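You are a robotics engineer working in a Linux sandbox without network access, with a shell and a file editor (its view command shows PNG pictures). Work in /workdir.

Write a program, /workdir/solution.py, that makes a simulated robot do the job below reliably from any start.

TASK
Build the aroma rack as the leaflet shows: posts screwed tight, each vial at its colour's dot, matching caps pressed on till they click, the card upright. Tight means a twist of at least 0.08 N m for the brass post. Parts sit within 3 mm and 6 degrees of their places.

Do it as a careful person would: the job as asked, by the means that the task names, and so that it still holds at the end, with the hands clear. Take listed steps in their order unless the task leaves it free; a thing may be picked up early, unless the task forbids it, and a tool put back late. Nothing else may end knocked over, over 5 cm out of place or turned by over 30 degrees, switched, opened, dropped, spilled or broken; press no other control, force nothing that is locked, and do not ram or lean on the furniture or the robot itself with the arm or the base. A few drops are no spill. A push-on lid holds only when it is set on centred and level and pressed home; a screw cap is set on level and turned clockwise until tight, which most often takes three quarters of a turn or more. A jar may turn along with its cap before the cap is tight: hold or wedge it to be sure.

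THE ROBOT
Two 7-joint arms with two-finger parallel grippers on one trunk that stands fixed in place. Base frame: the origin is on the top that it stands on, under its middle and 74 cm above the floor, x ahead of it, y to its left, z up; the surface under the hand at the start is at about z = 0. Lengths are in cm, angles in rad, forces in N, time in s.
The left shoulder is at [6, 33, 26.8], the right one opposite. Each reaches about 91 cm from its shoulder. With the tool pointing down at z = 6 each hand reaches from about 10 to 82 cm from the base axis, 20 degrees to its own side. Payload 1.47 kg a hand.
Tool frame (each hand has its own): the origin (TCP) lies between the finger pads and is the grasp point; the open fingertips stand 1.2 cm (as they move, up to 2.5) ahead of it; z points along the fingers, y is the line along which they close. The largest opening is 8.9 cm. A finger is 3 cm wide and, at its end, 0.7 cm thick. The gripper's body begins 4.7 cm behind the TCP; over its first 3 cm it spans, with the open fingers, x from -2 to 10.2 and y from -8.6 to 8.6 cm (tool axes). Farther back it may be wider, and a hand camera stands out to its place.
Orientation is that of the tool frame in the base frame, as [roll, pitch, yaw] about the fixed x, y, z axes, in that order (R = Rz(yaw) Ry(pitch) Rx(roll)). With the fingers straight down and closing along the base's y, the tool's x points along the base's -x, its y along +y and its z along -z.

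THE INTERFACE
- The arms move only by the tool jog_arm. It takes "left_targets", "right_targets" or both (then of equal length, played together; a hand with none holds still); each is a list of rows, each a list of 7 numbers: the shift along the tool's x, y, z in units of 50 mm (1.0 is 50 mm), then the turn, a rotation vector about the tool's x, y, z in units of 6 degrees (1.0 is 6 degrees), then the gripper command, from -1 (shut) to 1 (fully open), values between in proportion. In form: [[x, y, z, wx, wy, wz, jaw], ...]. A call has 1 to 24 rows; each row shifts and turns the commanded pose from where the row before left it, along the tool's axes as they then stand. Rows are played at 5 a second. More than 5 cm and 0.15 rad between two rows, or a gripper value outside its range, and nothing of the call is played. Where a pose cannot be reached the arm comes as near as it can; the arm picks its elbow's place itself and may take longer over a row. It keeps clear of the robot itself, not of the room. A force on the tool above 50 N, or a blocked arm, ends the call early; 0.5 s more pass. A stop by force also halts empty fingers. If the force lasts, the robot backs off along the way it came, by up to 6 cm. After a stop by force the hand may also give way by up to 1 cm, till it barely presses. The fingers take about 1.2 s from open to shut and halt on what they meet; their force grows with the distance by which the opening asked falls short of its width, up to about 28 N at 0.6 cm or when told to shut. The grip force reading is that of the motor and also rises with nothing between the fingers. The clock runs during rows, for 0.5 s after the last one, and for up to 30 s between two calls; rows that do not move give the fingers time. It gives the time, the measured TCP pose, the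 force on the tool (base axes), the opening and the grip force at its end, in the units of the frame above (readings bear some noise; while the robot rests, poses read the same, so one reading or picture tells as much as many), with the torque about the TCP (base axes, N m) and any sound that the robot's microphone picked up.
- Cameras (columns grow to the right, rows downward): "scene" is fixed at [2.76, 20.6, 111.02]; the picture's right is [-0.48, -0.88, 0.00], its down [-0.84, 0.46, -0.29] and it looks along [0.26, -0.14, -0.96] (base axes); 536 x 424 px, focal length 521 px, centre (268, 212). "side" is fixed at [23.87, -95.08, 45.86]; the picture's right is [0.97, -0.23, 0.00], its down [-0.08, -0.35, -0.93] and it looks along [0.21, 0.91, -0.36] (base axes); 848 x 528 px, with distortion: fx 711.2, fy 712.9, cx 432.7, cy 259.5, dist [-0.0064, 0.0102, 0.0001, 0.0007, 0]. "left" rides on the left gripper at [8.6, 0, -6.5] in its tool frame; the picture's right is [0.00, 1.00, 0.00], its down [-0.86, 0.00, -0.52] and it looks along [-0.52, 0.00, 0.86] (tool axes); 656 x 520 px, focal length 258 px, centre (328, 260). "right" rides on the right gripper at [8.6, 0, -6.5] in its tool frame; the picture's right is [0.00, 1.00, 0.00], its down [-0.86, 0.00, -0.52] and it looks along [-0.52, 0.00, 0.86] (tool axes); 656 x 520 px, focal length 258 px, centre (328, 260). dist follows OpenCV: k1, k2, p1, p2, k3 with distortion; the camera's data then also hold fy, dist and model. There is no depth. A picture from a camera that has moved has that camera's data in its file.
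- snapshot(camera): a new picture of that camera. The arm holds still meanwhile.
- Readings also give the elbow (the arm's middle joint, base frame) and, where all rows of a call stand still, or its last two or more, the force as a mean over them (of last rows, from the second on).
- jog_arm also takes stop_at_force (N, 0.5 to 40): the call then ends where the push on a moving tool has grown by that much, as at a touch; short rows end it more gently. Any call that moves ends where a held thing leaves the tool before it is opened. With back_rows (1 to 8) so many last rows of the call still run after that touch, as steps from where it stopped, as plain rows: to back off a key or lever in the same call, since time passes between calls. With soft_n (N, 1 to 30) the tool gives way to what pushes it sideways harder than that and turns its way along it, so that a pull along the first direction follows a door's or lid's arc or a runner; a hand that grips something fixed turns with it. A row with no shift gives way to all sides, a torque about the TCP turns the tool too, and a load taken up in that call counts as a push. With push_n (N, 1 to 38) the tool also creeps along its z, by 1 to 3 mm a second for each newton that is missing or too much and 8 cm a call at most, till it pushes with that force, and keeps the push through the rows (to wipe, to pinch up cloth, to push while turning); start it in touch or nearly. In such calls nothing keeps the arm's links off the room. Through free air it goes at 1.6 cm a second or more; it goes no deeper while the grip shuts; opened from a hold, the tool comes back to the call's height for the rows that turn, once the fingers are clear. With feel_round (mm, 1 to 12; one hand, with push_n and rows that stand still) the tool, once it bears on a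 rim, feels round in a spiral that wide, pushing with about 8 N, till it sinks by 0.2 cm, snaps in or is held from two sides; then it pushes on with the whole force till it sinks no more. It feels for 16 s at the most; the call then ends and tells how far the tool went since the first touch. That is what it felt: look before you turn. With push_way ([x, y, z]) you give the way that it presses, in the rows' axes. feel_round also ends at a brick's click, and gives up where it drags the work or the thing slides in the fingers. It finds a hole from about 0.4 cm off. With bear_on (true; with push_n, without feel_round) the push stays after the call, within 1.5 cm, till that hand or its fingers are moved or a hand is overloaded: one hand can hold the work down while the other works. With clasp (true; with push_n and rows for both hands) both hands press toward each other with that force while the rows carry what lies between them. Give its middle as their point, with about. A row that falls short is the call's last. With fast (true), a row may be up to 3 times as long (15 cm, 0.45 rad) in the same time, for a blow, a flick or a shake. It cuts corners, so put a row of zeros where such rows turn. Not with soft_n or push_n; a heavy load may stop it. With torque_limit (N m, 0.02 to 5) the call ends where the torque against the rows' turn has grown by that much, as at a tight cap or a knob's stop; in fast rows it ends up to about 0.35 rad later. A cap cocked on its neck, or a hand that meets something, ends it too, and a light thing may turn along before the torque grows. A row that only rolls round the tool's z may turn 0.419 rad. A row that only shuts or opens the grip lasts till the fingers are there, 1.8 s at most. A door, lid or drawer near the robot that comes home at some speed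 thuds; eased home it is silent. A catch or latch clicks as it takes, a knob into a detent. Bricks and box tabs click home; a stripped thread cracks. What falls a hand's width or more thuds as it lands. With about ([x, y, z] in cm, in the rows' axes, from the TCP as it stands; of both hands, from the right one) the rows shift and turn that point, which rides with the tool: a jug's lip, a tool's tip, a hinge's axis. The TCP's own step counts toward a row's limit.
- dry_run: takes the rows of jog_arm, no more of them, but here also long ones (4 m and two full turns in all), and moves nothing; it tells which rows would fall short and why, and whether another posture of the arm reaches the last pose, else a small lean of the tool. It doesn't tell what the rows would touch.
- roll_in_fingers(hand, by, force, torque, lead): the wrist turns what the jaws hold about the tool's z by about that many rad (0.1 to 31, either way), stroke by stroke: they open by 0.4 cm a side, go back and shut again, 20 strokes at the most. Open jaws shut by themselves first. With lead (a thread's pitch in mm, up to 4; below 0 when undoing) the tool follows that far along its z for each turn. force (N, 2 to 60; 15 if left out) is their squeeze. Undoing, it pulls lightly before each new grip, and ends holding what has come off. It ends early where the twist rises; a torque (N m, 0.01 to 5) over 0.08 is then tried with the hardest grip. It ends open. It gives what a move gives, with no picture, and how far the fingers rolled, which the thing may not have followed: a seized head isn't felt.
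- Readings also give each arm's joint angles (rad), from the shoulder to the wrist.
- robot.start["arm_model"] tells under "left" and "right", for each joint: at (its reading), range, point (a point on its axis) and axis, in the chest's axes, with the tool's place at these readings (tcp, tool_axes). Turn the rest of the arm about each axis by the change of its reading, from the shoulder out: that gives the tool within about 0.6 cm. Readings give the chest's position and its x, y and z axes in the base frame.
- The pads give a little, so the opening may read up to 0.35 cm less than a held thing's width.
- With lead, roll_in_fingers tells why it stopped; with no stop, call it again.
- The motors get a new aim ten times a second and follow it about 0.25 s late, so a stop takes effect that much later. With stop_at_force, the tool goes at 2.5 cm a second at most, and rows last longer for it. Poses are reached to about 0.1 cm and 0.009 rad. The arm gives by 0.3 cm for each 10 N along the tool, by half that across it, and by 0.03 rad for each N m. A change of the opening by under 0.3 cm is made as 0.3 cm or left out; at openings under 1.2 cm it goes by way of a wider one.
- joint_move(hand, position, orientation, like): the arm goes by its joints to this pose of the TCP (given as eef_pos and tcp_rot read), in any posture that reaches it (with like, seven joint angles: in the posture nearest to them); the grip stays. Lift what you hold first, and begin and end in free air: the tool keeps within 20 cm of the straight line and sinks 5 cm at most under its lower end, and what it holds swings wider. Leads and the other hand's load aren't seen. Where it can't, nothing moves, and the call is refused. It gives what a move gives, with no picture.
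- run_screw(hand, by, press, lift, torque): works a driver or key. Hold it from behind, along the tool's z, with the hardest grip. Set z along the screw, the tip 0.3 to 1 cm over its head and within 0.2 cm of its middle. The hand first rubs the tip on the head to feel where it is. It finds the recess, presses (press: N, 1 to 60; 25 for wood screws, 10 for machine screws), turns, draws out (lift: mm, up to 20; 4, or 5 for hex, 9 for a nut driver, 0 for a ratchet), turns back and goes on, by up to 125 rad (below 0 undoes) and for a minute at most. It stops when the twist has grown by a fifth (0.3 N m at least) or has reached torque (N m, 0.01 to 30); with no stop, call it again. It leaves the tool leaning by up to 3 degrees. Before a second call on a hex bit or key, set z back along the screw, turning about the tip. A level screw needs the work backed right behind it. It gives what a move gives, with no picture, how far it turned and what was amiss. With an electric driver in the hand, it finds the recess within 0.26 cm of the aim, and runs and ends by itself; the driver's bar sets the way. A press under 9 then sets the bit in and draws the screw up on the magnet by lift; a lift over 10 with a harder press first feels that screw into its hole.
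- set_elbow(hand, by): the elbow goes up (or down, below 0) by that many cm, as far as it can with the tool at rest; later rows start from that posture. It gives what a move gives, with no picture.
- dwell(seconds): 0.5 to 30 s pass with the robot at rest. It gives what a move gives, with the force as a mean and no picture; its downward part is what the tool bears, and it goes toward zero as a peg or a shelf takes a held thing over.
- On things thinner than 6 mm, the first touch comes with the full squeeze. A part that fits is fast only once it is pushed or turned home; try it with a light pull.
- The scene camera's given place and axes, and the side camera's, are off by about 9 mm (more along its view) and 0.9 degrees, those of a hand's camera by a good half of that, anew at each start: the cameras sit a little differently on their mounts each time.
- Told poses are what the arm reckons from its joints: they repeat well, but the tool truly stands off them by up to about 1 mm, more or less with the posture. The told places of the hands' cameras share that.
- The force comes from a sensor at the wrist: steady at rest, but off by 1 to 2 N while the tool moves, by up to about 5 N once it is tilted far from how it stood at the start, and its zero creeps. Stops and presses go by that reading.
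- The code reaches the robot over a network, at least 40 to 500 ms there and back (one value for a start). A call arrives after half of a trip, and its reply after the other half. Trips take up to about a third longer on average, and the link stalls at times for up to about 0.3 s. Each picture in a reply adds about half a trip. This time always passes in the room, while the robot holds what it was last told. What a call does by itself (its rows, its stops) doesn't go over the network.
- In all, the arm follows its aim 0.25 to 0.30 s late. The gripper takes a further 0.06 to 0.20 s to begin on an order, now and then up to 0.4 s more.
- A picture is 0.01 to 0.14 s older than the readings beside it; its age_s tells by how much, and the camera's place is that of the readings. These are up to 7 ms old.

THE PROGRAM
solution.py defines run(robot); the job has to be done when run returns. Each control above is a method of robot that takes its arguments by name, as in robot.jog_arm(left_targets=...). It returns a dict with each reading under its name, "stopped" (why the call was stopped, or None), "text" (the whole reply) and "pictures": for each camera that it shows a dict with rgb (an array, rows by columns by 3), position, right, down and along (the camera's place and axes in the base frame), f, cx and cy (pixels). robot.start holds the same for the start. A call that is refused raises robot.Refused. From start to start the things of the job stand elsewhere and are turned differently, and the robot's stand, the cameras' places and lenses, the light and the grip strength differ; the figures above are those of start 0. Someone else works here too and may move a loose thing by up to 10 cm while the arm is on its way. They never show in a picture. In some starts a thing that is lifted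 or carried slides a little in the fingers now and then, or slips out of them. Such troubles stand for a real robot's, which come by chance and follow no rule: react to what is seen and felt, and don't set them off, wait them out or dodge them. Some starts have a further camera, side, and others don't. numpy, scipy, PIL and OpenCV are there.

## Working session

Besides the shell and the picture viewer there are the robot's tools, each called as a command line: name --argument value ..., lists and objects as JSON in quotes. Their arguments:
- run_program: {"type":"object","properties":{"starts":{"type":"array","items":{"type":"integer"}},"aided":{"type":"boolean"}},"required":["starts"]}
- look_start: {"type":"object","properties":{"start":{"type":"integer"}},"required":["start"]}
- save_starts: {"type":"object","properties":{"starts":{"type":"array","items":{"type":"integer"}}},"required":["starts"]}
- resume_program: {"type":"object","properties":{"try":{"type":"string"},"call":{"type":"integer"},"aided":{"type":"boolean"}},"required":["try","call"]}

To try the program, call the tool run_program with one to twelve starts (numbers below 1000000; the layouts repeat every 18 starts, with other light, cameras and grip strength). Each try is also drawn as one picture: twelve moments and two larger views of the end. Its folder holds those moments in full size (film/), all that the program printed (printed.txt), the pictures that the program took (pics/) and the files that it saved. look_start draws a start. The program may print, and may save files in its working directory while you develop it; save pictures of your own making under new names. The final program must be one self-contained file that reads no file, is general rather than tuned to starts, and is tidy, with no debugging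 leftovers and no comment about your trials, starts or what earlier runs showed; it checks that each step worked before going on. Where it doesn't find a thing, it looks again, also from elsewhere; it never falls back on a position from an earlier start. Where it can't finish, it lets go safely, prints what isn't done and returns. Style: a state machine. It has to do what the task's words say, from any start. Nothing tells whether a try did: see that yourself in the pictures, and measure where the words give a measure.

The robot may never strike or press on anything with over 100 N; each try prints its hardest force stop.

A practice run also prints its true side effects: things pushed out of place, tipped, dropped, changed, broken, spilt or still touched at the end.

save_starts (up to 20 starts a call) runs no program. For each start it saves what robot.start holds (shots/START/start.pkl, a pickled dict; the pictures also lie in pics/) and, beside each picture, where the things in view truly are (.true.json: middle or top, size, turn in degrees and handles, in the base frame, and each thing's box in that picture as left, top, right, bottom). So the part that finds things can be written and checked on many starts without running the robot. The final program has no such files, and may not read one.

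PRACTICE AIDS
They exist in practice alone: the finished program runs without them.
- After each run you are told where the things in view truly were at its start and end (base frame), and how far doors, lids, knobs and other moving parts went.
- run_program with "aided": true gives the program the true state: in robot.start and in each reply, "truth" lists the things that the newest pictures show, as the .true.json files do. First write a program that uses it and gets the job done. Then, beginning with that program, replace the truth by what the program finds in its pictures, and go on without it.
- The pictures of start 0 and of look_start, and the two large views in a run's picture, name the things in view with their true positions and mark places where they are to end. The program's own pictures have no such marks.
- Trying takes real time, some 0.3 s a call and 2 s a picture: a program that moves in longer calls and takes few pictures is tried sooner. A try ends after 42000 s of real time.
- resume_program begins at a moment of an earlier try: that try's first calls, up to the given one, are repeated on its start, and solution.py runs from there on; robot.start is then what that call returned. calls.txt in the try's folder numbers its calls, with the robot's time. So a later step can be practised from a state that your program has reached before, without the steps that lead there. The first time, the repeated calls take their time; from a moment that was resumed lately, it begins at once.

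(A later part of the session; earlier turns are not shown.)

```bash
cd /workdir; cat src/a_head.py src/c_world.py
```

```text
"""Builds the aroma rack: base, posts, rail, vials, caps and card, in the leaflet's order.

Lengths are in cm, angles in rad, forces in N.  A pose is a 4 x 4 matrix in the base frame.
"""
import itertools
import math
from collections import Counter, namedtuple

import cv2
import numpy as np
from scipy.optimize import linear_sum_assignment
from scipy.sparse.csgraph import dijkstra
from scipy.spatial.transform import Rotation

HANDS = ("left", "right")
OTHER = {"left": "right", "right": "left"}
EX, EY, EZ = np.eye(3)
DEG = math.pi / 180


# ---------------------------------------------------------------------------------------------
# Geometry
# ---------------------------------------------------------------------------------------------

def turn(vector):
    return Rotation.from_rotvec(vector).as_matrix()


def turn_vector(matrix):
    return Rotation.from_matrix(matrix).as_rotvec()


def pose(position=(0, 0, 0), rotation=None):
    result = np.eye(4)
    result[:3, 3] = position
    if rotation is not None:
        result[:3, :3] = rotation
    return result


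def flat_pose(x, y, z, yaw=0.0):
    return pose((x, y, z), turn(EZ * yaw))


def inverse(frame):
    return pose(-frame[:3, :3].T @ frame[:3, 3], frame[:3, :3].T)


def apply(frame, points):
    return np.asarray(points, float) @ frame[:3, :3].T + frame[:3, 3]


def shifted(frame, shift):
    result = np.array(frame)
    result[..., :3, 3] += shift
    return result


def twist(step):
    """The pose of a small step given as shift and rotation vector."""
    return pose(step[:3], turn(step[3:]))


def unit(vector):
    vector = np.asarray(vector, float)
    return vector / np.maximum(np.linalg.norm(vector, axis=-1, keepdims=True), 1e-9)


def length(vector):
    return float(np.linalg.norm(vector))


def symmetric(*angles):
    return [sign * angle for angle in angles for sign in ((1, -1) if angle else (1,))]


def heading(vector):
    return math.atan2(vector[1], vector[0])


def level(angle):
    return np.array([math.cos(angle), math.sin(angle), 0.0])


def angle_between(a, b):
    return math.acos(np.clip(unit(a) @ unit(b), -1, 1))


def align(a, b):
    """The shortest rotation that takes direction a to direction b."""
    axis = np.cross(a, b)
    if length(axis) < 1e-9:
        axis = np.cross(a, EX if abs(unit(a)[0]) < 0.9 else EY)
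    return turn(unit(axis) * angle_between(a, b))


def axis_pose(position, axis):
    return pose(position, align(EZ, axis))


def lying_pose(position, yaw):
    """A pose whose z is level and points toward the yaw, with its y up."""
    return pose(position, np.column_stack([np.cross(EZ, level(yaw)), EZ, level(yaw)]))


def tilt(frame):
    return angle_between(frame[:3, 2], EZ)


def is_lying(frame):
    return abs(frame[2, 2]) < 0.7


def tool_down(yaw, pitch=0.0, roll=0.0):
    """Fingers down, camera toward yaw; pitch > 0 lowers the camera, roll leans over a finger."""
    return turn(EZ * yaw) @ np.diag([1.0, -1.0, -1.0]) @ turn(-EY * pitch) @ turn(EX * roll)


def gap(a, b):
    """Distance and angle between two poses."""
    return length(a[:3, 3] - b[:3, 3]), length(turn_vector(a[:3, :3].T @ b[:3, :3]))


def between(a, b, share):
    step = turn_vector(a[:3, :3].T @ b[:3, :3]) * share
    return pose(a[:3, 3] + (b[:3, 3] - a[:3, 3]) * share, a[:3, :3] @ turn(step))


# ---------------------------------------------------------------------------------------------
# The kit, the work board and the room
# ---------------------------------------------------------------------------------------------
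# A part's frame has its origin in the middle of its foot and z up; x runs along the base (toward
# the card slot), the rail and the card.

BOARD = np.array([32.0, 80.0, 0.9])
BOARD_TOP = BOARD[2]
BOARD_CUPS = [(-2.5, 25), (-5.5, 32), (4.5, 25), (-12.5, 32), (1.5, 32)]
BOARD_RINGS = [(-10.4, 25), (-10.4, -25)]
BOARD_CARD_STAND = (9.5, -28)
CUP_RADIUS, CUP_HEIGHT, RING_RADIUS, RING_HEIGHT = 1.72, 2.2, 1.33, 1.0
CARD_STAND = np.array([1.5, 6.0, 1.2])

BASE = np.array([38.0, 7.8, 2.2])
RAIL = np.array([28.0, 4.0, 0.9])
CARD = np.array([7.0, 0.3, 9.0])
# The card's coloured dots, which both of its faces bear, and their radius.
CARD_DOTS, CARD_DOT_RADIUS = np.array([(2.13, CARD[1] / 2, 6.6 - 1.1 * row) for row in range(5)]), 0.4
HOLES = 4.4 * np.arange(-2, 3)
HOLE_RADIUS, PIN_HOLE_RADIUS, PIN_HOLE_X = 1.275, 0.42, 12.6
ROW_X, ROW_Y, DOT_Y, DOT_Z = -4.0, 0.3, -2.81, 2.265
DOT_RADIUS, DOT_RIM_RADIUS, POCKET_DEPTH = 0.65, 0.87, 1.0
STUD_RADIUS, STUD_HEIGHT = 0.3, 1.0
SLOT_X, HOLDER = 14.38, np.array([7.96, 1.18, 1.18])
POST_RADIUS, POST_SHOULDER, PIN_RADIUS, PIN_TOP, POST_LENGTH = 0.79, 4.2, 0.385, 5.2, 5.6
VIAL_RADIUS, BAND, STOPPER_RADIUS, STOPPER, VIAL_LENGTH = 1.21, (6.28, 8.48), 0.96, (8.65, 9.6), 9.7
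CAP_RADIUS, CAP_BORE, CAP_RIM, CAP_HEIGHT, CAP_SEAT = 1.33, 1.0, 1.74, 1.85, 8.58
HEIGHTS = {"base": BASE[2], "rail": RAIL[2], "card": CARD[2], "post": POST_LENGTH, "vial": VIAL_LENGTH,
           "cap": CAP_HEIGHT}
COLOURS = ("red", "yellow", "green", "purple", "black")


class Solid:
    """A box, or a cylinder about its z, given by its middle's pose and its half sizes."""

    def __init__(self, frame, half, is_round=False):
        self.frame, self.half, self.is_round = frame, np.array(half, float), is_round
        self.extent = np.abs(frame[:3, :3]) @ self.half
        self.ball = (*frame[:3, 3], length(self.half))

    def moved(self, frame):
        return Solid(frame @ self.frame, self.half, self.is_round)

    def distance(self, points):
        local = (points - self.frame[:3, 3]) @ self.frame[:3, :3]
        if self.is_round:
            beyond = np.stack([np.hypot(local[..., 0], local[..., 1]), np.abs(local[..., 2])], -1)
            beyond -= self.half[1:]
        else:
            beyond = np.abs(local) - self.half
        return np.linalg.norm(np.maximum(beyond, 0), axis=-1) + np.minimum(beyond.max(-1), 0)

    def hides(self, points, eye, slack=0.04):
        """Which of the points lie behind the solid as seen from the eye."""
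        start = (points - self.frame[:3, 3]) @ self.frame[:3, :3]
        way = (eye - self.frame[:3, 3]) @ self.frame[:3, :3] - start + 1e-9
        half = self.half - slack
        a, b = (-half - start) / way, (half - start) / way
        enter, leave = np.minimum(a, b), np.maximum(a, b)
        if self.is_round:
            square = (way[:, :2] ** 2).sum(1)
            nearest = -(start * way)[:, :2].sum(1) / square
            chord = (half[0] ** 2 - (start[:, :2] ** 2).sum(1)) / square + nearest ** 2
            chord = np.sign(chord) * np.sqrt(np.abs(chord))
            enter[:, 0], leave[:, 0] = nearest - chord, nearest + chord
        return np.maximum(enter.max(1), 0) < np.minimum(leave.min(1), 1)


def near_sight(solids, points, eye):
    """Those of the solids that come near enough to the lines from the points to the eye to hide any."""
    balls, middle = np.array([solid.ball for solid in solids]), points.mean(0)
    offsets, way = balls[:, :3] - middle, eye - middle
    offsets -= np.outer(np.clip(offsets @ way / (way @ way), 0, 1), way)
    spread = np.linalg.norm(points - middle, axis=1).max()
    return itertools.compress(solids, np.linalg.norm(offsets, axis=1) < balls[:, 3] + spread)


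def box(size, x=0.0, y=0.0, z=0.0):
    return Solid(pose((x, y, z + size[2] / 2)), np.array(size) / 2)


def cylinder(radius, height, x=0.0, y=0.0, z=0.0):
    return Solid(pose((x, y, z + height / 2)), (radius, radius, height / 2), True)


def clearance(solids, spheres, limit=6.0):
    """The least gap between the solids and each set of spheres, at most the limit."""
    points, radii = spheres[..., :3].reshape(-1, 3), spheres[..., 3].ravel()
    gaps = np.full(len(points), limit)
    pad = radii + limit
    low, high = points.min(0) - pad.max(), points.max(0) + pad.max()
    for solid in solids:
        middle = solid.frame[:3, 3]
        if (middle + solid.extent < low).any() or (middle - solid.extent > high).any():
            continue
        near = np.flatnonzero(points[:, 2] - pad < middle[2] + solid.extent[2])
        for axis in (1, 0):
            near = near[np.abs(points[near, axis] - middle[axis]) < pad[near] + solid.extent[axis]]
        gaps[near] = np.minimum(gaps[near], solid.distance(points[near]) - radii[near])
    return gaps.reshape(spheres.shape[:-1]).min(-1)


def place_spheres(frames, spheres):
    """The spheres as they stand in each of the frames."""
    centres = np.swapaxes(frames[..., :3, :3] @ spheres[:, :3].T, -1, -2) + frames[..., None, :3, 3]
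    return np.concatenate([centres, np.broadcast_to(spheres[:, 3:], centres.shape[:-1] + (1,))], -1)


def sphere_grid(xs, ys, zs, radius):
    return np.array([point + (radius,) for point in itertools.product(xs, ys, zs)], float)


SHAPES = {
    "base": [box(BASE), box(HOLDER, SLOT_X, ROW_Y, BASE[2])] + [
        cylinder(STUD_RADIUS, STUD_HEIGHT, ROW_X + x, ROW_Y, BASE[2]) for x in (-PIN_HOLE_X, PIN_HOLE_X)],
    "rail": [box(RAIL)],
    "card": [box(CARD)],
    "post": [cylinder(POST_RADIUS, POST_SHOULDER), cylinder(PIN_RADIUS, POST_LENGTH)],
    "vial": [cylinder(VIAL_RADIUS, BAND[1]), cylinder(STOPPER_RADIUS, STOPPER[1])],
    "cap": [cylinder(CAP_RADIUS, CAP_RIM)]}
COVERS = {
    "base": sphere_grid(np.linspace(-18.5, 18.5, 32), (-3.4, 0, 3.4), (0.6, 1.6), 0.6),
    "rail": sphere_grid(np.linspace(-13.6, 13.6, 30), (-1.55, 1.55), (0.45,), 0.45),
    "card": sphere_grid(np.linspace(-3.3, 3.3, 7), (0,), np.linspace(0.2, 8.8, 6), 0.2),
    "post": sphere_grid((0,), (0,), np.linspace(0.8, 4.8, 6), POST_RADIUS),
    "vial": sphere_grid((0,), (0,), np.linspace(1.2, 8.5, 8), VIAL_RADIUS),
    "cap": np.array([tuple(0.45 * level(a))[:2] + (0.92, 0.92) for a in np.arange(6) * 60 * DEG])}
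MAST = [cylinder(5.2, 5.5), cylinder(4.2, 10), box((20, 6.4, 3.8), -2.5, 0, 9.4),
        Solid(axis_pose((-8.4, 0, 40), (-13.8, 0, 56)), (2.5, 2.5, 30), True),
        box((24, 22, 40), -12, 0, 68)]


class Part:
    """One part of the kit; pose is None while its place is unknown."""

    def __init__(self, kind, colour=None, number=None):
        self.kind, self.colour, self.pose = kind, colour, None
        self.name = " ".join(str(word) for word in (colour, kind, number) if word)
        self.last = self.seat = None
        self.done = self.doubted = False

    def unseat(self):
        self.seat, self.done, self.doubted = None, False, True

    def solids(self):
        return [] if self.pose is None else [solid.moved(self.pose) for solid in SHAPES[self.kind]]


class World:
    """What is known about the places of the parts, the board and the room around it."""

    def __init__(self):
        self.board, self.least_y, self.frame, self.feet = None, -13.0, list(MAST), []
        self.base, self.rail, self.card = Part("base"), Part("rail"), Part("card")
        self.posts = [Part("post", number=number) for number in (1, 2)]
        self.vials = [Part("vial", colour) for colour in COLOURS]
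        self.caps = [Part("cap", colour) for colour in COLOURS]
        self.parts = [self.base, *self.posts, self.rail, *self.vials, *self.caps, self.card]
        self.dots = None

    def set_base(self, frame):
        """Places the base and every part that is seated on it."""
        self.base.pose = frame
        for part in self.parts:
            if part.seat is not None:
                part.pose = None if frame is None else frame @ part.seat

    def place(self, part, frame):
        if part is self.base:
            self.set_base(frame)
        part.pose, part.doubted = frame, False

    def free_seats(self, part):
        """Where the part may go, as poses on the base."""
        if part.kind == "post":
            seats = [flat_pose(ROW_X + x, ROW_Y, BASE[2]) for x in (-PIN_HOLE_X, PIN_HOLE_X)]
            return [seat for seat in seats if not any(np.array_equal(post.seat, seat) for post in self.posts)]
        if part.kind == "rail":
            return [flat_pose(ROW_X, ROW_Y, BASE[2] + POST_SHOULDER)]
        if part.kind == "card":
            return [flat_pose(SLOT_X, ROW_Y, BASE[2])]
        height = BASE[2] - POCKET_DEPTH + (CAP_SEAT if part.kind == "cap" else 0)
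        return [flat_pose(ROW_X + HOLES[self.dots.index(part.colour)], ROW_Y, height)]

    def seat_under(self, part):
        """The free seat in which the part stands already, if there is one."""
        for seat in self.free_seats(part):
            off = inverse(self.base.pose @ seat) @ part.pose
            if length(off[:2, 3]) < 0.35 and off[2, 3] < 0.7 and tilt(off) < 7 * DEG:
                return seat
        return None

    def card_slots(self):
        """The card's poses in its stand on the board and in its slot on the base."""
        stand = self.board @ flat_pose(*BOARD_CARD_STAND, BOARD_TOP, -math.pi / 2)
        return [stand] + ([] if self.base.pose is None else [self.base.pose @ self.free_seats(self.card)[0]])

    def slot_near(self, frame):
        """The slot in which a card at this pose stands, whichever face it shows; None if there is none."""
        for slot in self.card_slots():
            off = inverse(slot) @ frame
            if length(off[:3, 3]) < 1.0 and min(abs(off[0, 0]), off[2, 2]) > math.cos(10 * DEG):
                return slot
        return None

    def on_board(self, points, inset=0.0):
        local = apply(inverse(self.board), points)
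        return (np.abs(local[..., :2]) < BOARD[:2] / 2 - inset).all(-1)

    def is_perched(self, part):
        """Whether the part is a post that lies across the board's edge."""
        ends = apply(part.pose, [-0.8 * EZ, (POST_LENGTH + 0.8) * EZ])
        return part.kind == "post" and is_lying(part.pose) and self.on_board(ends).sum() == 1

    def floor(self, points):
        """The height of what bears a thing at these places: the base, the board or the table."""
        heights = np.where(self.on_board(points), BOARD_TOP, 0.0)
        if self.base.pose is None:
            return heights
        on_base = (np.abs(apply(inverse(self.base.pose), points)[..., :2]) < BASE[:2] / 2).all(-1)
        return np.where(on_base, self.base.pose[2, 3] + BASE[2], heights)

    def ground(self):
        table = [box((400, 400, 20), z=-20)]
        return table + ([box((44, 100, 12), 32, -3)] if self.board is None else [box(BOARD).moved(self.board)])

    def holders(self):
        if self.board is None:
            return []
        solids = [cylinder(CUP_RADIUS, CUP_HEIGHT, x, y, BOARD_TOP) for x, y in BOARD_CUPS]
        solids += [cylinder(RING_RADIUS, RING_HEIGHT, x, y, BOARD_TOP) for x, y in BOARD_RINGS]
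        solids.append(box(CARD_STAND, *BOARD_CARD_STAND, BOARD_TOP))
        return [solid.moved(self.board) for solid in solids]

    def room(self):
        """Walls, sill and leaflet around the board, or around all its likely places while unseen."""
        slope = turn(EY * math.atan2(14.6, 26.5))
        leaflet = Solid(pose(np.array([24.7, -38.5, 13.25]) + slope @ (4, 0, 0), slope), (4.2, 22, 15.6))
        solids = [box((200, 20, 200), 0, 72), box((20, 300, 200), 49), box((12, 150, 6), 39, -49, 30),
                  leaflet, box((16, 44, 12), 32, -38.5)]
        boards = [flat_pose(29, y, 0) for y in (self.least_y, 9)] if self.board is None else [self.board]
        return [solid.moved(board) for board in boards for solid in solids]

    def things(self, without=()):
        return self.feet + self.holders() + [s for part in self.parts if part not in without for s in part.solids()]
```

```bash
cd /workdir; cat src/i_grip.py
```

```text
# ---------------------------------------------------------------------------------------------
# Choosing grips
# ---------------------------------------------------------------------------------------------

WIDTHS = {"base": BASE[1], "rail": RAIL[1], "card": CARD[1], "post": 2 * POST_RADIUS, "vial": 2 * VIAL_RADIUS,
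          "cap": 2 * CAP_RADIUS}
PAD_HALF, PAD_LENGTH = 1.5, 3.0

Grip = namedtuple("Grip", "cost tool width opening")
Way = namedtuple("Way", "cost frame tool rise posture")
Carry = namedtuple("Carry", "cost hand grip pick place")


def with_plays(cost, tips, rotation, width):
    """A grip with the fingertips' middle at tips: approached wide open, and barely open for tight places."""
    tool = pose(tips - rotation[:, 2] * reach_of_tips(width), rotation)
    return [Grip(cost + extra, tool, width, min(OPEN, width + 2 * play)) for play, extra in ((0.8, 0.0), (0.3, 0.9))]


def end_grips(kind, lowest, pitches, short=0.0):
    """Grips from above the upper end of a round part, down to that height and so far short of its axis."""
    grips = []
    for pitch in pitches:
        rotation, lean = tool_down(0, pitch * DEG), abs(math.sin(pitch * DEG))
        tips = EZ * (lowest + PAD_HALF * lean) + EX * np.sign(rotation[0, 2]) * (1.3 * lean - short)
        grips += with_plays(abs(pitch) / 20 + 2 * short, tips, rotation, WIDTHS[kind])
    return grips


def side_grips(kind, heights, pitches, best_pitch):
    """Grips across a round part, centred at the heights, no deeper than they can be while it lies."""
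    grips, axis = [], np.outer(np.arange(-4, 4, 0.05), EZ)
    for (rank, height), pitch, less in itertools.product(enumerate(heights), pitches, (0.0, 0.22)):
        for rotation in (tool_down(0, pitch * DEG), tool_down(0, -pitch * DEG)):
            depth = min(1.0, WIDTHS[kind] / 2 - 0.16) - less - PAD_HALF * abs(math.cos(pitch * DEG))
            tips = EX * np.sign(rotation[0, 2]) * depth
            local = (axis - tips) @ rotation
            held = axis[(np.abs(local[:, 0]) < PAD_HALF) & (local[:, 2] < 0) & (local[:, 2] > -PAD_LENGTH)]
            cost = 0.3 * rank + abs(pitch - best_pitch) / 25 + 5 * less
            grips += with_plays(cost, tips + height * EZ - held.mean(0), rotation, WIDTHS[kind])
    return grips


def tipping_grips(frame):
    """Grips on a cap, upright in the frame, whose fingertips clear the ground both as it stands and as it lies."""
    grips = []
    for rank, pitch in enumerate(symmetric(60, 66, 53, 46)):
        rotation, angle = tool_down(0, pitch * DEG), abs(pitch * DEG)
        beyond = np.sign(rotation[0, 2]) * (CAP_RADIUS - 0.22 - PAD_HALF * math.cos(angle))
        tips = beyond, 0, 0.22 + PAD_HALF * math.sin(angle)
        grips += with_plays(0.5 + 0.15 * rank, apply(frame, tips), frame[:3, :3] @ rotation, WIDTHS["cap"])
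    return grips


def lengthwise_grips(kind):
    """Grips on both ends of a round part that lies; they serve where its sides cannot be reached."""
    grips = []
    for (shift, depth, cost), sense in itertools.product(((0, 0.6, 1.5), (1.0, 0.45, 2), (-1.0, 0.45, 2)), (1, -1)):
        rotation = np.column_stack([sense * EY, sense * EZ, EX])
        grips += with_plays(cost, np.array([depth, shift, HEIGHTS[kind] / 2]), rotation, HEIGHTS[kind])
    return grips if HEIGHTS[kind] < OPEN - 1 else []


def flat_grips(kind, lowest, offsets, pitches, extra=0.0):
    """Grips from above across the width of the base, the rail or the card."""
    grips = []
    for (rank, x), pitch, yaw in itertools.product(enumerate(offsets), pitches, (0, math.pi)):
        tips = np.array([x, 0, lowest + PAD_HALF * abs(math.sin(pitch * DEG))])
        grips += with_plays(extra + abs(pitch) / 20 + 0.3 * rank, tips, tool_down(yaw, pitch * DEG), WIDTHS[kind])
    return grips


def edge_grips(heights, pitches):
    """Grips on the side edges of a card that lies with its y up; those with pitch > 0 serve once it is upright too."""
    grips = []
    for (rank, pitch), (order, height), sense in itertools.product(enumerate(pitches), enumerate(heights), (1, -1)):
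        forward = -EY * math.cos(pitch * DEG) - EZ * math.sin(pitch * DEG)
        tips = height * EZ + (PAD_HALF * abs(math.sin(pitch * DEG)) - 0.04) * EY
        rotation = np.column_stack([np.cross(sense * EX, forward), sense * EX, forward])
        grips += with_plays(0.4 * rank + 0.2 * order, tips, rotation, CARD[0])
    return grips


def symmetries(kind, angles=range(0, 360, 15)):
    angles = angles if kind in PAINTED else (0,) if kind == "base" else (0, 180)
    return np.array([flat_pose(0, 0, 0, angle * DEG) for angle in angles])


def is_flat_card(part):
    return part.kind == "card" and abs(part.pose[2, 1]) > 0.87


def spun_level(frame):
    """The pose of a round part that lies, turned about its axis so that its y is level."""
    across = unit(np.cross(EZ, frame[:3, 2]))
    return pose(frame[:3, 3], np.column_stack([np.cross(across, frame[:3, 2]), across, frame[:3, 2]]))


BASE_OFFSETS = (1, 3, -1, 5, -3, 7, -5)
# Grips with which a part goes into its seat, and for round parts those to stand it up or lay it down.
SEAT_GRIPS = {
    "base": flat_grips("base", 0.4, BASE_OFFSETS, symmetric(0, 15, 30))
    + flat_grips("base", 1.12, BASE_OFFSETS, symmetric(0, 15), 1.5),
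    "rail": flat_grips("rail", 0.16, symmetric(0, 2.2, 4.4, 6.6), (0,)),
    "card": flat_grips("card", 5.5, (0,), symmetric(0, 15, 30)),
    "post": end_grips("post", 1.7, (0,)),
    "vial": end_grips("vial", 7.0, symmetric(0, 15, 30)),
    "cap": end_grips("cap", 0.25, (0,))}
STAND_GRIPS = {
    "post": end_grips("post", 1.7, symmetric(0, 15, 30, 45)) + side_grips("post", (3.2, 2.4), (65, 50, 78), 65),
    "vial": end_grips("vial", 6.0, symmetric(0, 15, 30, 45))
    + side_grips("vial", (6.0, 7.0, 5.0, 7.8), (65, 50, 78), 65),
    "cap": end_grips("cap", 0.25, symmetric(0, 15, 30, 45, 60)) + tipping_grips(np.eye(4))
    + end_grips("cap", 0.2, symmetric(2, 12, 22, 32), 0.9)}
LAY_HEIGHTS = {"post": (2.2, 3.3, 1.0, 4.3, 0.0), "cap": (0.85,),
               "vial": (4.6, 3.6, 5.6, 2.6, 6.6, 1.6, 7.6, 0.8, 8.3, 0.0, 9.0)}
LAY_GRIPS = {kind: side_grips(kind, heights, (90, 75, 105, 60, 120, 45, 135), 90) + lengthwise_grips(kind)
             for kind, heights in LAY_HEIGHTS.items()}
LAY_GRIPS["cap"] += tipping_grips(pose(CAP_HEIGHT * EZ, turn(EY * math.pi)))
LAY_GRIPS["card"] = edge_grips((4.5, 2.5, 6.5, 1.0, 8.0), symmetric(0, 20, 40))
EDGE_GRIPS = edge_grips((6.5, 4.5), (30, 18, 45))
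DETOUR = 2.5


class GripPlanner:
    """Finds a hand and a grip with which a part can be both taken and set where it has to go."""

    def __init__(self, planner):
        self.planner, self.world = planner, planner.world
        self.avoid, self.failures = [], Counter()

    def shun(self, part, carry, way):
        """Makes a way that has failed, and the hand that tried it, dearer for later plans."""
        self.avoid.append(way.tool)
        self.failures[part, carry.hand] += 1

    def rise(self, part, frame):
        """How far over this pose the hand, with the part or without, is clear of the things around."""
        middle = middle_of(part, frame)
        around = {"base": 22, "rail": 17}.get(part.kind, 9)
        tops = [solid.frame[2, 3] + solid.extent[2] for solid in self.world.things([part])
                if solid.distance(np.array([*middle[:2], solid.frame[2, 3]])) < around]
        return max([6.0] + [top + 2.8 - min(frame[2, 3], middle[2]) for top in tops])

    def squeeze(self, part, tools, grip, least=0.14):
        """What it costs that the hand comes near things on its way down to the tools; inf if too near."""
        costs = 5 * np.abs(tools[:, 2, 1])
        costs[(np.abs(tools[:, 2, 1]) > 0.4) | (tools[:, 2, 2] > -0.15)] = np.inf
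        for failed in self.avoid:
            costs += 1.5 * (np.abs(tools - failed)[:, :3].max(1) < (0.3, 0.3, 0.3, 0.6)).all(1)
        for width, heights in ((grip.width, (0,)), (grip.opening, (0,)), (grip.opening, (0, 1, 2.2, 3.5, 5, 7))):
            todo = np.flatnonzero(costs < np.inf)
            if len(todo):
                line = np.stack([shifted(tools[todo], height * EZ) for height in heights], 1)
                ground, others = (gaps.min(1) for gaps in self.planner.hand_gaps(line, width, [part]))
                fits = (ground > least - 0.06) & (others > least)
                costs[todo] += np.where(fits, 2 * np.maximum(0, 0.7 - others) ** 2, np.inf)
        return costs

    def open_ways(self, part, places, grip, facing=None):
        """The ways down to the places, given as (cost, pose), on which the hand has room.

        The card's faces look alike, but it is turned round only where it has to be taken by its edges.
        """
        ways = []
        for cost, frame in places:
            if part.kind in PAINTED and is_lying(frame):
                frames = spun_level(frame) @ symmetries(part.kind, np.add.outer((0, 180), (0, 7, -7, 15, -15)).ravel())
            else:
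                frames = frame @ symmetries(part.kind)[:1 if grip.width == CARD[1] else None]
            tools, rise = frames @ grip.tool, self.rise(part, frame)
            costs = cost + self.squeeze(part, tools, grip)
            if facing is not None:
                costs += 0.1 * np.clip(((tools[:, :3, 3] - facing) * tools[:, :3, 0])[:, :2].sum(1), 0, 12)
            ways += [Way(*way, rise, None) for way in zip(costs, frames, tools) if way[0] < np.inf]
        return sorted(ways, key=lambda way: way.cost)[:60]

    def best_way(self, hand, ways, opening):
        lines = np.array([[shifted(way.tool, share * way.rise * EZ) for share in (1, 0.5, 0)] for way in ways])
        postures, costs = self.planner.postures(hand, lines, opening)
        costs += [way.cost for way in ways]
        best = int(np.argmin(costs))
        return ways[best]._replace(cost=costs[best], posture=postures[best])

    def carry(self, part, goals, grips, facing=None):
        """The cheapest carry of the part to one of the goals, given as (cost, pose); None if there is none."""
        best = None
        for grip in sorted(grips, key=lambda grip: grip.cost):
            if best is not None and best.cost < grip.cost + 0.6:
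                break
            picks = self.open_ways(part, [(0.0, part.pose)], grip)
            places = self.open_ways(part, goals, grip, facing) if picks else []
            for hand in HANDS if places else ():
                pick = self.best_way(hand, picks, grip.opening)
                if pick.cost < np.inf:
                    place = self.best_way(hand, places, grip.opening)
                    cost = grip.cost + pick.cost + place.cost + 0.5 * self.failures[part, hand]
                    if cost < (np.inf if best is None else best.cost):
                        best = Carry(cost, hand, grip, pick, place)
        return best

    def room_for(self, part, frames, margin):
        """The gap, up to the margin, that the part would have to other things at each of the poses."""
        return clearance(self.world.things([part]) + self.world.frame + self.world.room(),
                         place_spheres(frames, COVERS[part.kind]), margin)

    def stands(self, part, near, count=3):
        """Free places on the board, as (cost, pose), to stand a round part on; close to the point is cheap."""
        world = self.world
        frames = world.board @ np.array([flat_pose(x, y, BOARD_TOP)
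                                         for x in range(-12, 13, 2) for y in range(-34, 35, 2)])
        points = frames[:, :3, 3]
        costs = 0.01 * np.linalg.norm(points - near, axis=1) + 0.4 * (6 - self.room_for(part, frames, 6.0))
        costs += 0.03 * np.abs(points[:, 0] - 35) + 0.02 * np.maximum(0, np.abs(points[:, 1]) - 20)
        chosen = []
        for index in np.argsort(costs):
            if len(chosen) < count and all(length(points[index] - points[other]) > 7 for other in chosen):
                chosen.append(index)
        return [(costs[index] - costs.min(), frames[index]) for index in chosen]

    def couches(self, part, near):
        """Free places, as (cost, pose), to lay a round part or the card down on."""
        middle = pose(-HEIGHTS[part.kind] / 2 * EZ)
        places = [(cost, lying_pose(frame[:3, 3] + WIDTHS[part.kind] / 2 * EZ, yaw) @ middle)
                  for cost, frame in self.stands(part, near, 2) for yaw in np.arange(0, 360, 45) * DEG]
        return [(cost, frame) for cost, frame in places if self.room_for(part, frame[None], 1.0)[0] > 0.3]

    def bed_costs(self, frames):
        """How ill each pose suits the base: it has to lie wholly on the board, clear of things and in easy reach."""
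        corners = place_spheres(frames, sphere_grid((-19, 19), (-3.9, 3.9), (0,), 0))[..., :3]
        gaps, rows = self.room_for(self.world.base, frames, 4.0), frames @ (ROW_X, 0, 0, 1)
        swept = place_spheres(frames, sphere_grid((ROW_X - PIN_HOLE_X, ROW_X + PIN_HOLE_X), (ROW_Y,), (9.5,), 5.5))
        gaps = np.minimum(gaps, 4 * clearance(self.world.things([self.world.base]) + self.world.frame, swept, 1.0))
        costs = 0.5 * (4 - gaps) + 0.12 * np.abs(rows[:, 0] - 30) + 0.03 * np.abs(rows[:, 1]) + np.abs(frames[:, 0, 0])
        return np.where(self.world.on_board(corners, 0.3).all(1) & (gaps > 0.8), costs, np.inf)

    def beds(self, count=6):
        """The best places for the base, as (cost, pose)."""
        world = self.world
        yaw = math.copysign(math.pi / 2, heading((inverse(world.board) @ world.base.pose)[:3, 0]))
        frames = world.board @ np.array([flat_pose(x, y, BOARD_TOP, yaw + skew * DEG) for x in range(-11, 11)
                                         for y in range(-12, 13, 2) for skew in symmetric(0, 10, 20)])
        costs = self.bed_costs(frames)
        return [(costs[index], frames[index]) for index in np.argsort(costs)[:count] if costs[index] < np.inf]

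    def base_carry(self):
        """A carry that puts the base flat on the board in easy reach; None if it lies well enough."""
        base, beds = self.world.base, self.beds()
        here = self.bed_costs(base.pose[None])[0] if tilt(base.pose) < 0.7 * DEG else np.inf
        if not beds or here < beds[0][0] + 1.0:
            return None
        carry = self.carry(base, beds, SEAT_GRIPS["base"])
        if carry is None and here == np.inf:
            raise Hopeless("the base cannot be gripped")
        return carry

    def next_carry(self, part, seats):
        """The next carry on the part's way to a seat: that seat, or None for a place in between, and the carry."""
        base, kind, options = self.world.base.pose, part.kind, []
        grips = SEAT_GRIPS[kind] if part.pose[2, 2] > 0.7 else []
        stopovers = [(self.stands, STAND_GRIPS), (self.couches, LAY_GRIPS)] if kind in PAINTED else []
        if kind == "card" and tilt(part.pose) > 10 * DEG:
            grips, stopovers = grips + EDGE_GRIPS, [(self.couches, LAY_GRIPS)]
        for seat in seats:
            carry = self.carry(part, [(0.0, base @ seat)], grips, apply(base, (ROW_X, 0, 0)))
            options += [(carry.cost, seat, carry)] if carry else []
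        detour, near = DETOUR if options else 0.0, (part.pose[:3, 3] + apply(base, seats[0][:3, 3])) / 2
        for goals, grips in stopovers:
            if all(option[0] > detour + 0.5 for option in options):
                carry = self.carry(part, goals(part, near), grips[kind])
                options += [(carry.cost + detour, None, carry)] if carry else []
            detour += DETOUR
        return min(options, key=lambda option: option[0], default=(0, None, None))[1:]

    def shifts(self, part):
        """Level shifts, as (cost, shift), that would slide a hemmed-in part into the open; the best come first."""
        world, frame = self.world, part.pose
        along = frame[:3, 0] if part.kind == "rail" else frame[:3, 2] if is_lying(frame) else None
        if along is None or part.kind == "card":
            ways = [(0.0, level(angle * DEG)) for angle in range(0, 360, 30)]
        else:
            ways = [(0.8 * (skew != 0), level(heading(along) + (back + skew) * DEG))
                    for back in (0, 180) for skew in symmetric(0, 20)]
        options = []
        for (cost, way), far in itertools.product(ways, (4, 7, 11, 16)):
            path = np.array([shifted(frame, step * way) for step in range(far + 1)])
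            over_ground = clearance(world.ground(), place_spheres(path, COVERS[part.kind]))
            gaps = np.minimum(self.room_for(part, path, 5.0), 5 + 20 * over_ground)
            end = middle_of(part, path[-1])[:2]
            if gaps.min() > min(gaps[0], 0) - 0.25 and ((TABLE_LOW + 10 < end) & (end < TABLE_HIGH - 10)).all():
                options.append((cost + 0.12 * far - self.room_for(part, path[-1:], 4.0)[0], far * way))
        return sorted(options, key=lambda option: option[0])

    def stroke(self, part, shift, turns):
        """Tool poses, turned as given, from which the shut fingertips shift the part, and how far they have to go.

        A card that lies flat is too thin to be pushed by its edge, so it is drawn along by its face.
        """
        way, fingers = unit(shift), place_spheres(turns, hand_spheres(0.0))
        if is_flat_card(part):
            normal = part.pose[:3, 1] * np.sign(part.pose[2, 1])
            tips = middle_of(part) + 2.0 * (way - (way @ normal) * normal) + (CARD[1] / 2 + 0.25) * normal
            ends = fingers[:, hand_spheres(0.0)[:, 2] > 1.0]
            lifts = -(ends[..., :3] @ normal - ends[..., 3]).min(1) / normal[2]
            return shifted(turns, tips + np.outer(lifts, EZ)), shift
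        body = place_spheres(part.pose, COVERS[part.kind])
        ahead = body[:, :3] @ way - body[:, 3]
        *rear, radius = body[ahead < ahead.min() + 0.2].mean(0)
        tips = rear - (radius + 2.3) * way
        tips[2] = max(rear[2] - radius, self.world.floor(tips + np.outer((-1.5, 0, 1.5), way)).max()) + 0.28
        return shifted(turns, tips - np.outer((fingers[..., 2] - fingers[..., 3]).min(1), EZ)), shift + 1.5 * way

    def push(self, part):
        """A stroke of the shut fingertips that slides the part into the open, as a carry; None if there is none."""
        leans = [lean for lean in itertools.product(symmetric(0, 15, 30), repeat=2) if math.hypot(*lean) < 35]
        turns = np.array([pose(rotation=tool_down(yaw * DEG, pitch * DEG, roll * DEG))
                          for yaw in range(0, 360, 30) for pitch, roll in leans])
        turns = turns @ pose(-reach_of_tips(0.0) * EZ)
        rise, best = self.rise(part, part.pose), None
        for cost, shift in self.shifts(part)[:12]:
            if best is not None and best.cost < cost + 1:
                break
            starts, stroke = self.stroke(part, shift, turns)
            costs = cost + 4 * (1 + starts[:, 2, 2]) + np.abs(starts[:, :3, 0] @ unit(shift))
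            for failed in self.avoid:
                costs += 1.5 * (np.linalg.norm(starts[:, :3, 3] - failed[:3, 3], axis=1) < 1.5)
            steps = [(height * EZ, ()) for height in (0, 1.5, 3, 5, 7)]
            steps += [(share * stroke + height * EZ, [part]) for share in np.linspace(1, 0.1, 10) for height in (0, 4)]
            for step, without in steps:
                todo = np.flatnonzero(costs < np.inf)
                if len(todo):
                    gaps = np.min(self.planner.hand_gaps(shifted(starts[todo], step), 0.0, without), 0)
                    costs[todo[gaps < 0.15]] = np.inf
            todo = np.argsort(costs)[:min(60, np.isfinite(costs).sum())]
            lines = np.stack([shifted(starts[todo], step)
                              for step in (rise * EZ, 0, stroke / 2, stroke, stroke + rise * EZ)], 1)
            for hand in HANDS if len(todo) else ():
                postures, strain = self.planner.postures(hand, lines, 0.0)
                strain += costs[todo] + 0.5 * self.failures[part, hand]
                index = np.argmin(strain)
                if strain[index] < (np.inf if best is None else best.cost):
                    ways = [Way(0.0, shifted(part.pose, moved), lines[index, row], rise, postures[index])
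                            for moved, row in ((0, 1), (shift, 3))]
                    best = Carry(strain[index], hand, Grip(0.0, None, 0.0, 0.0), *ways)
        return best
```

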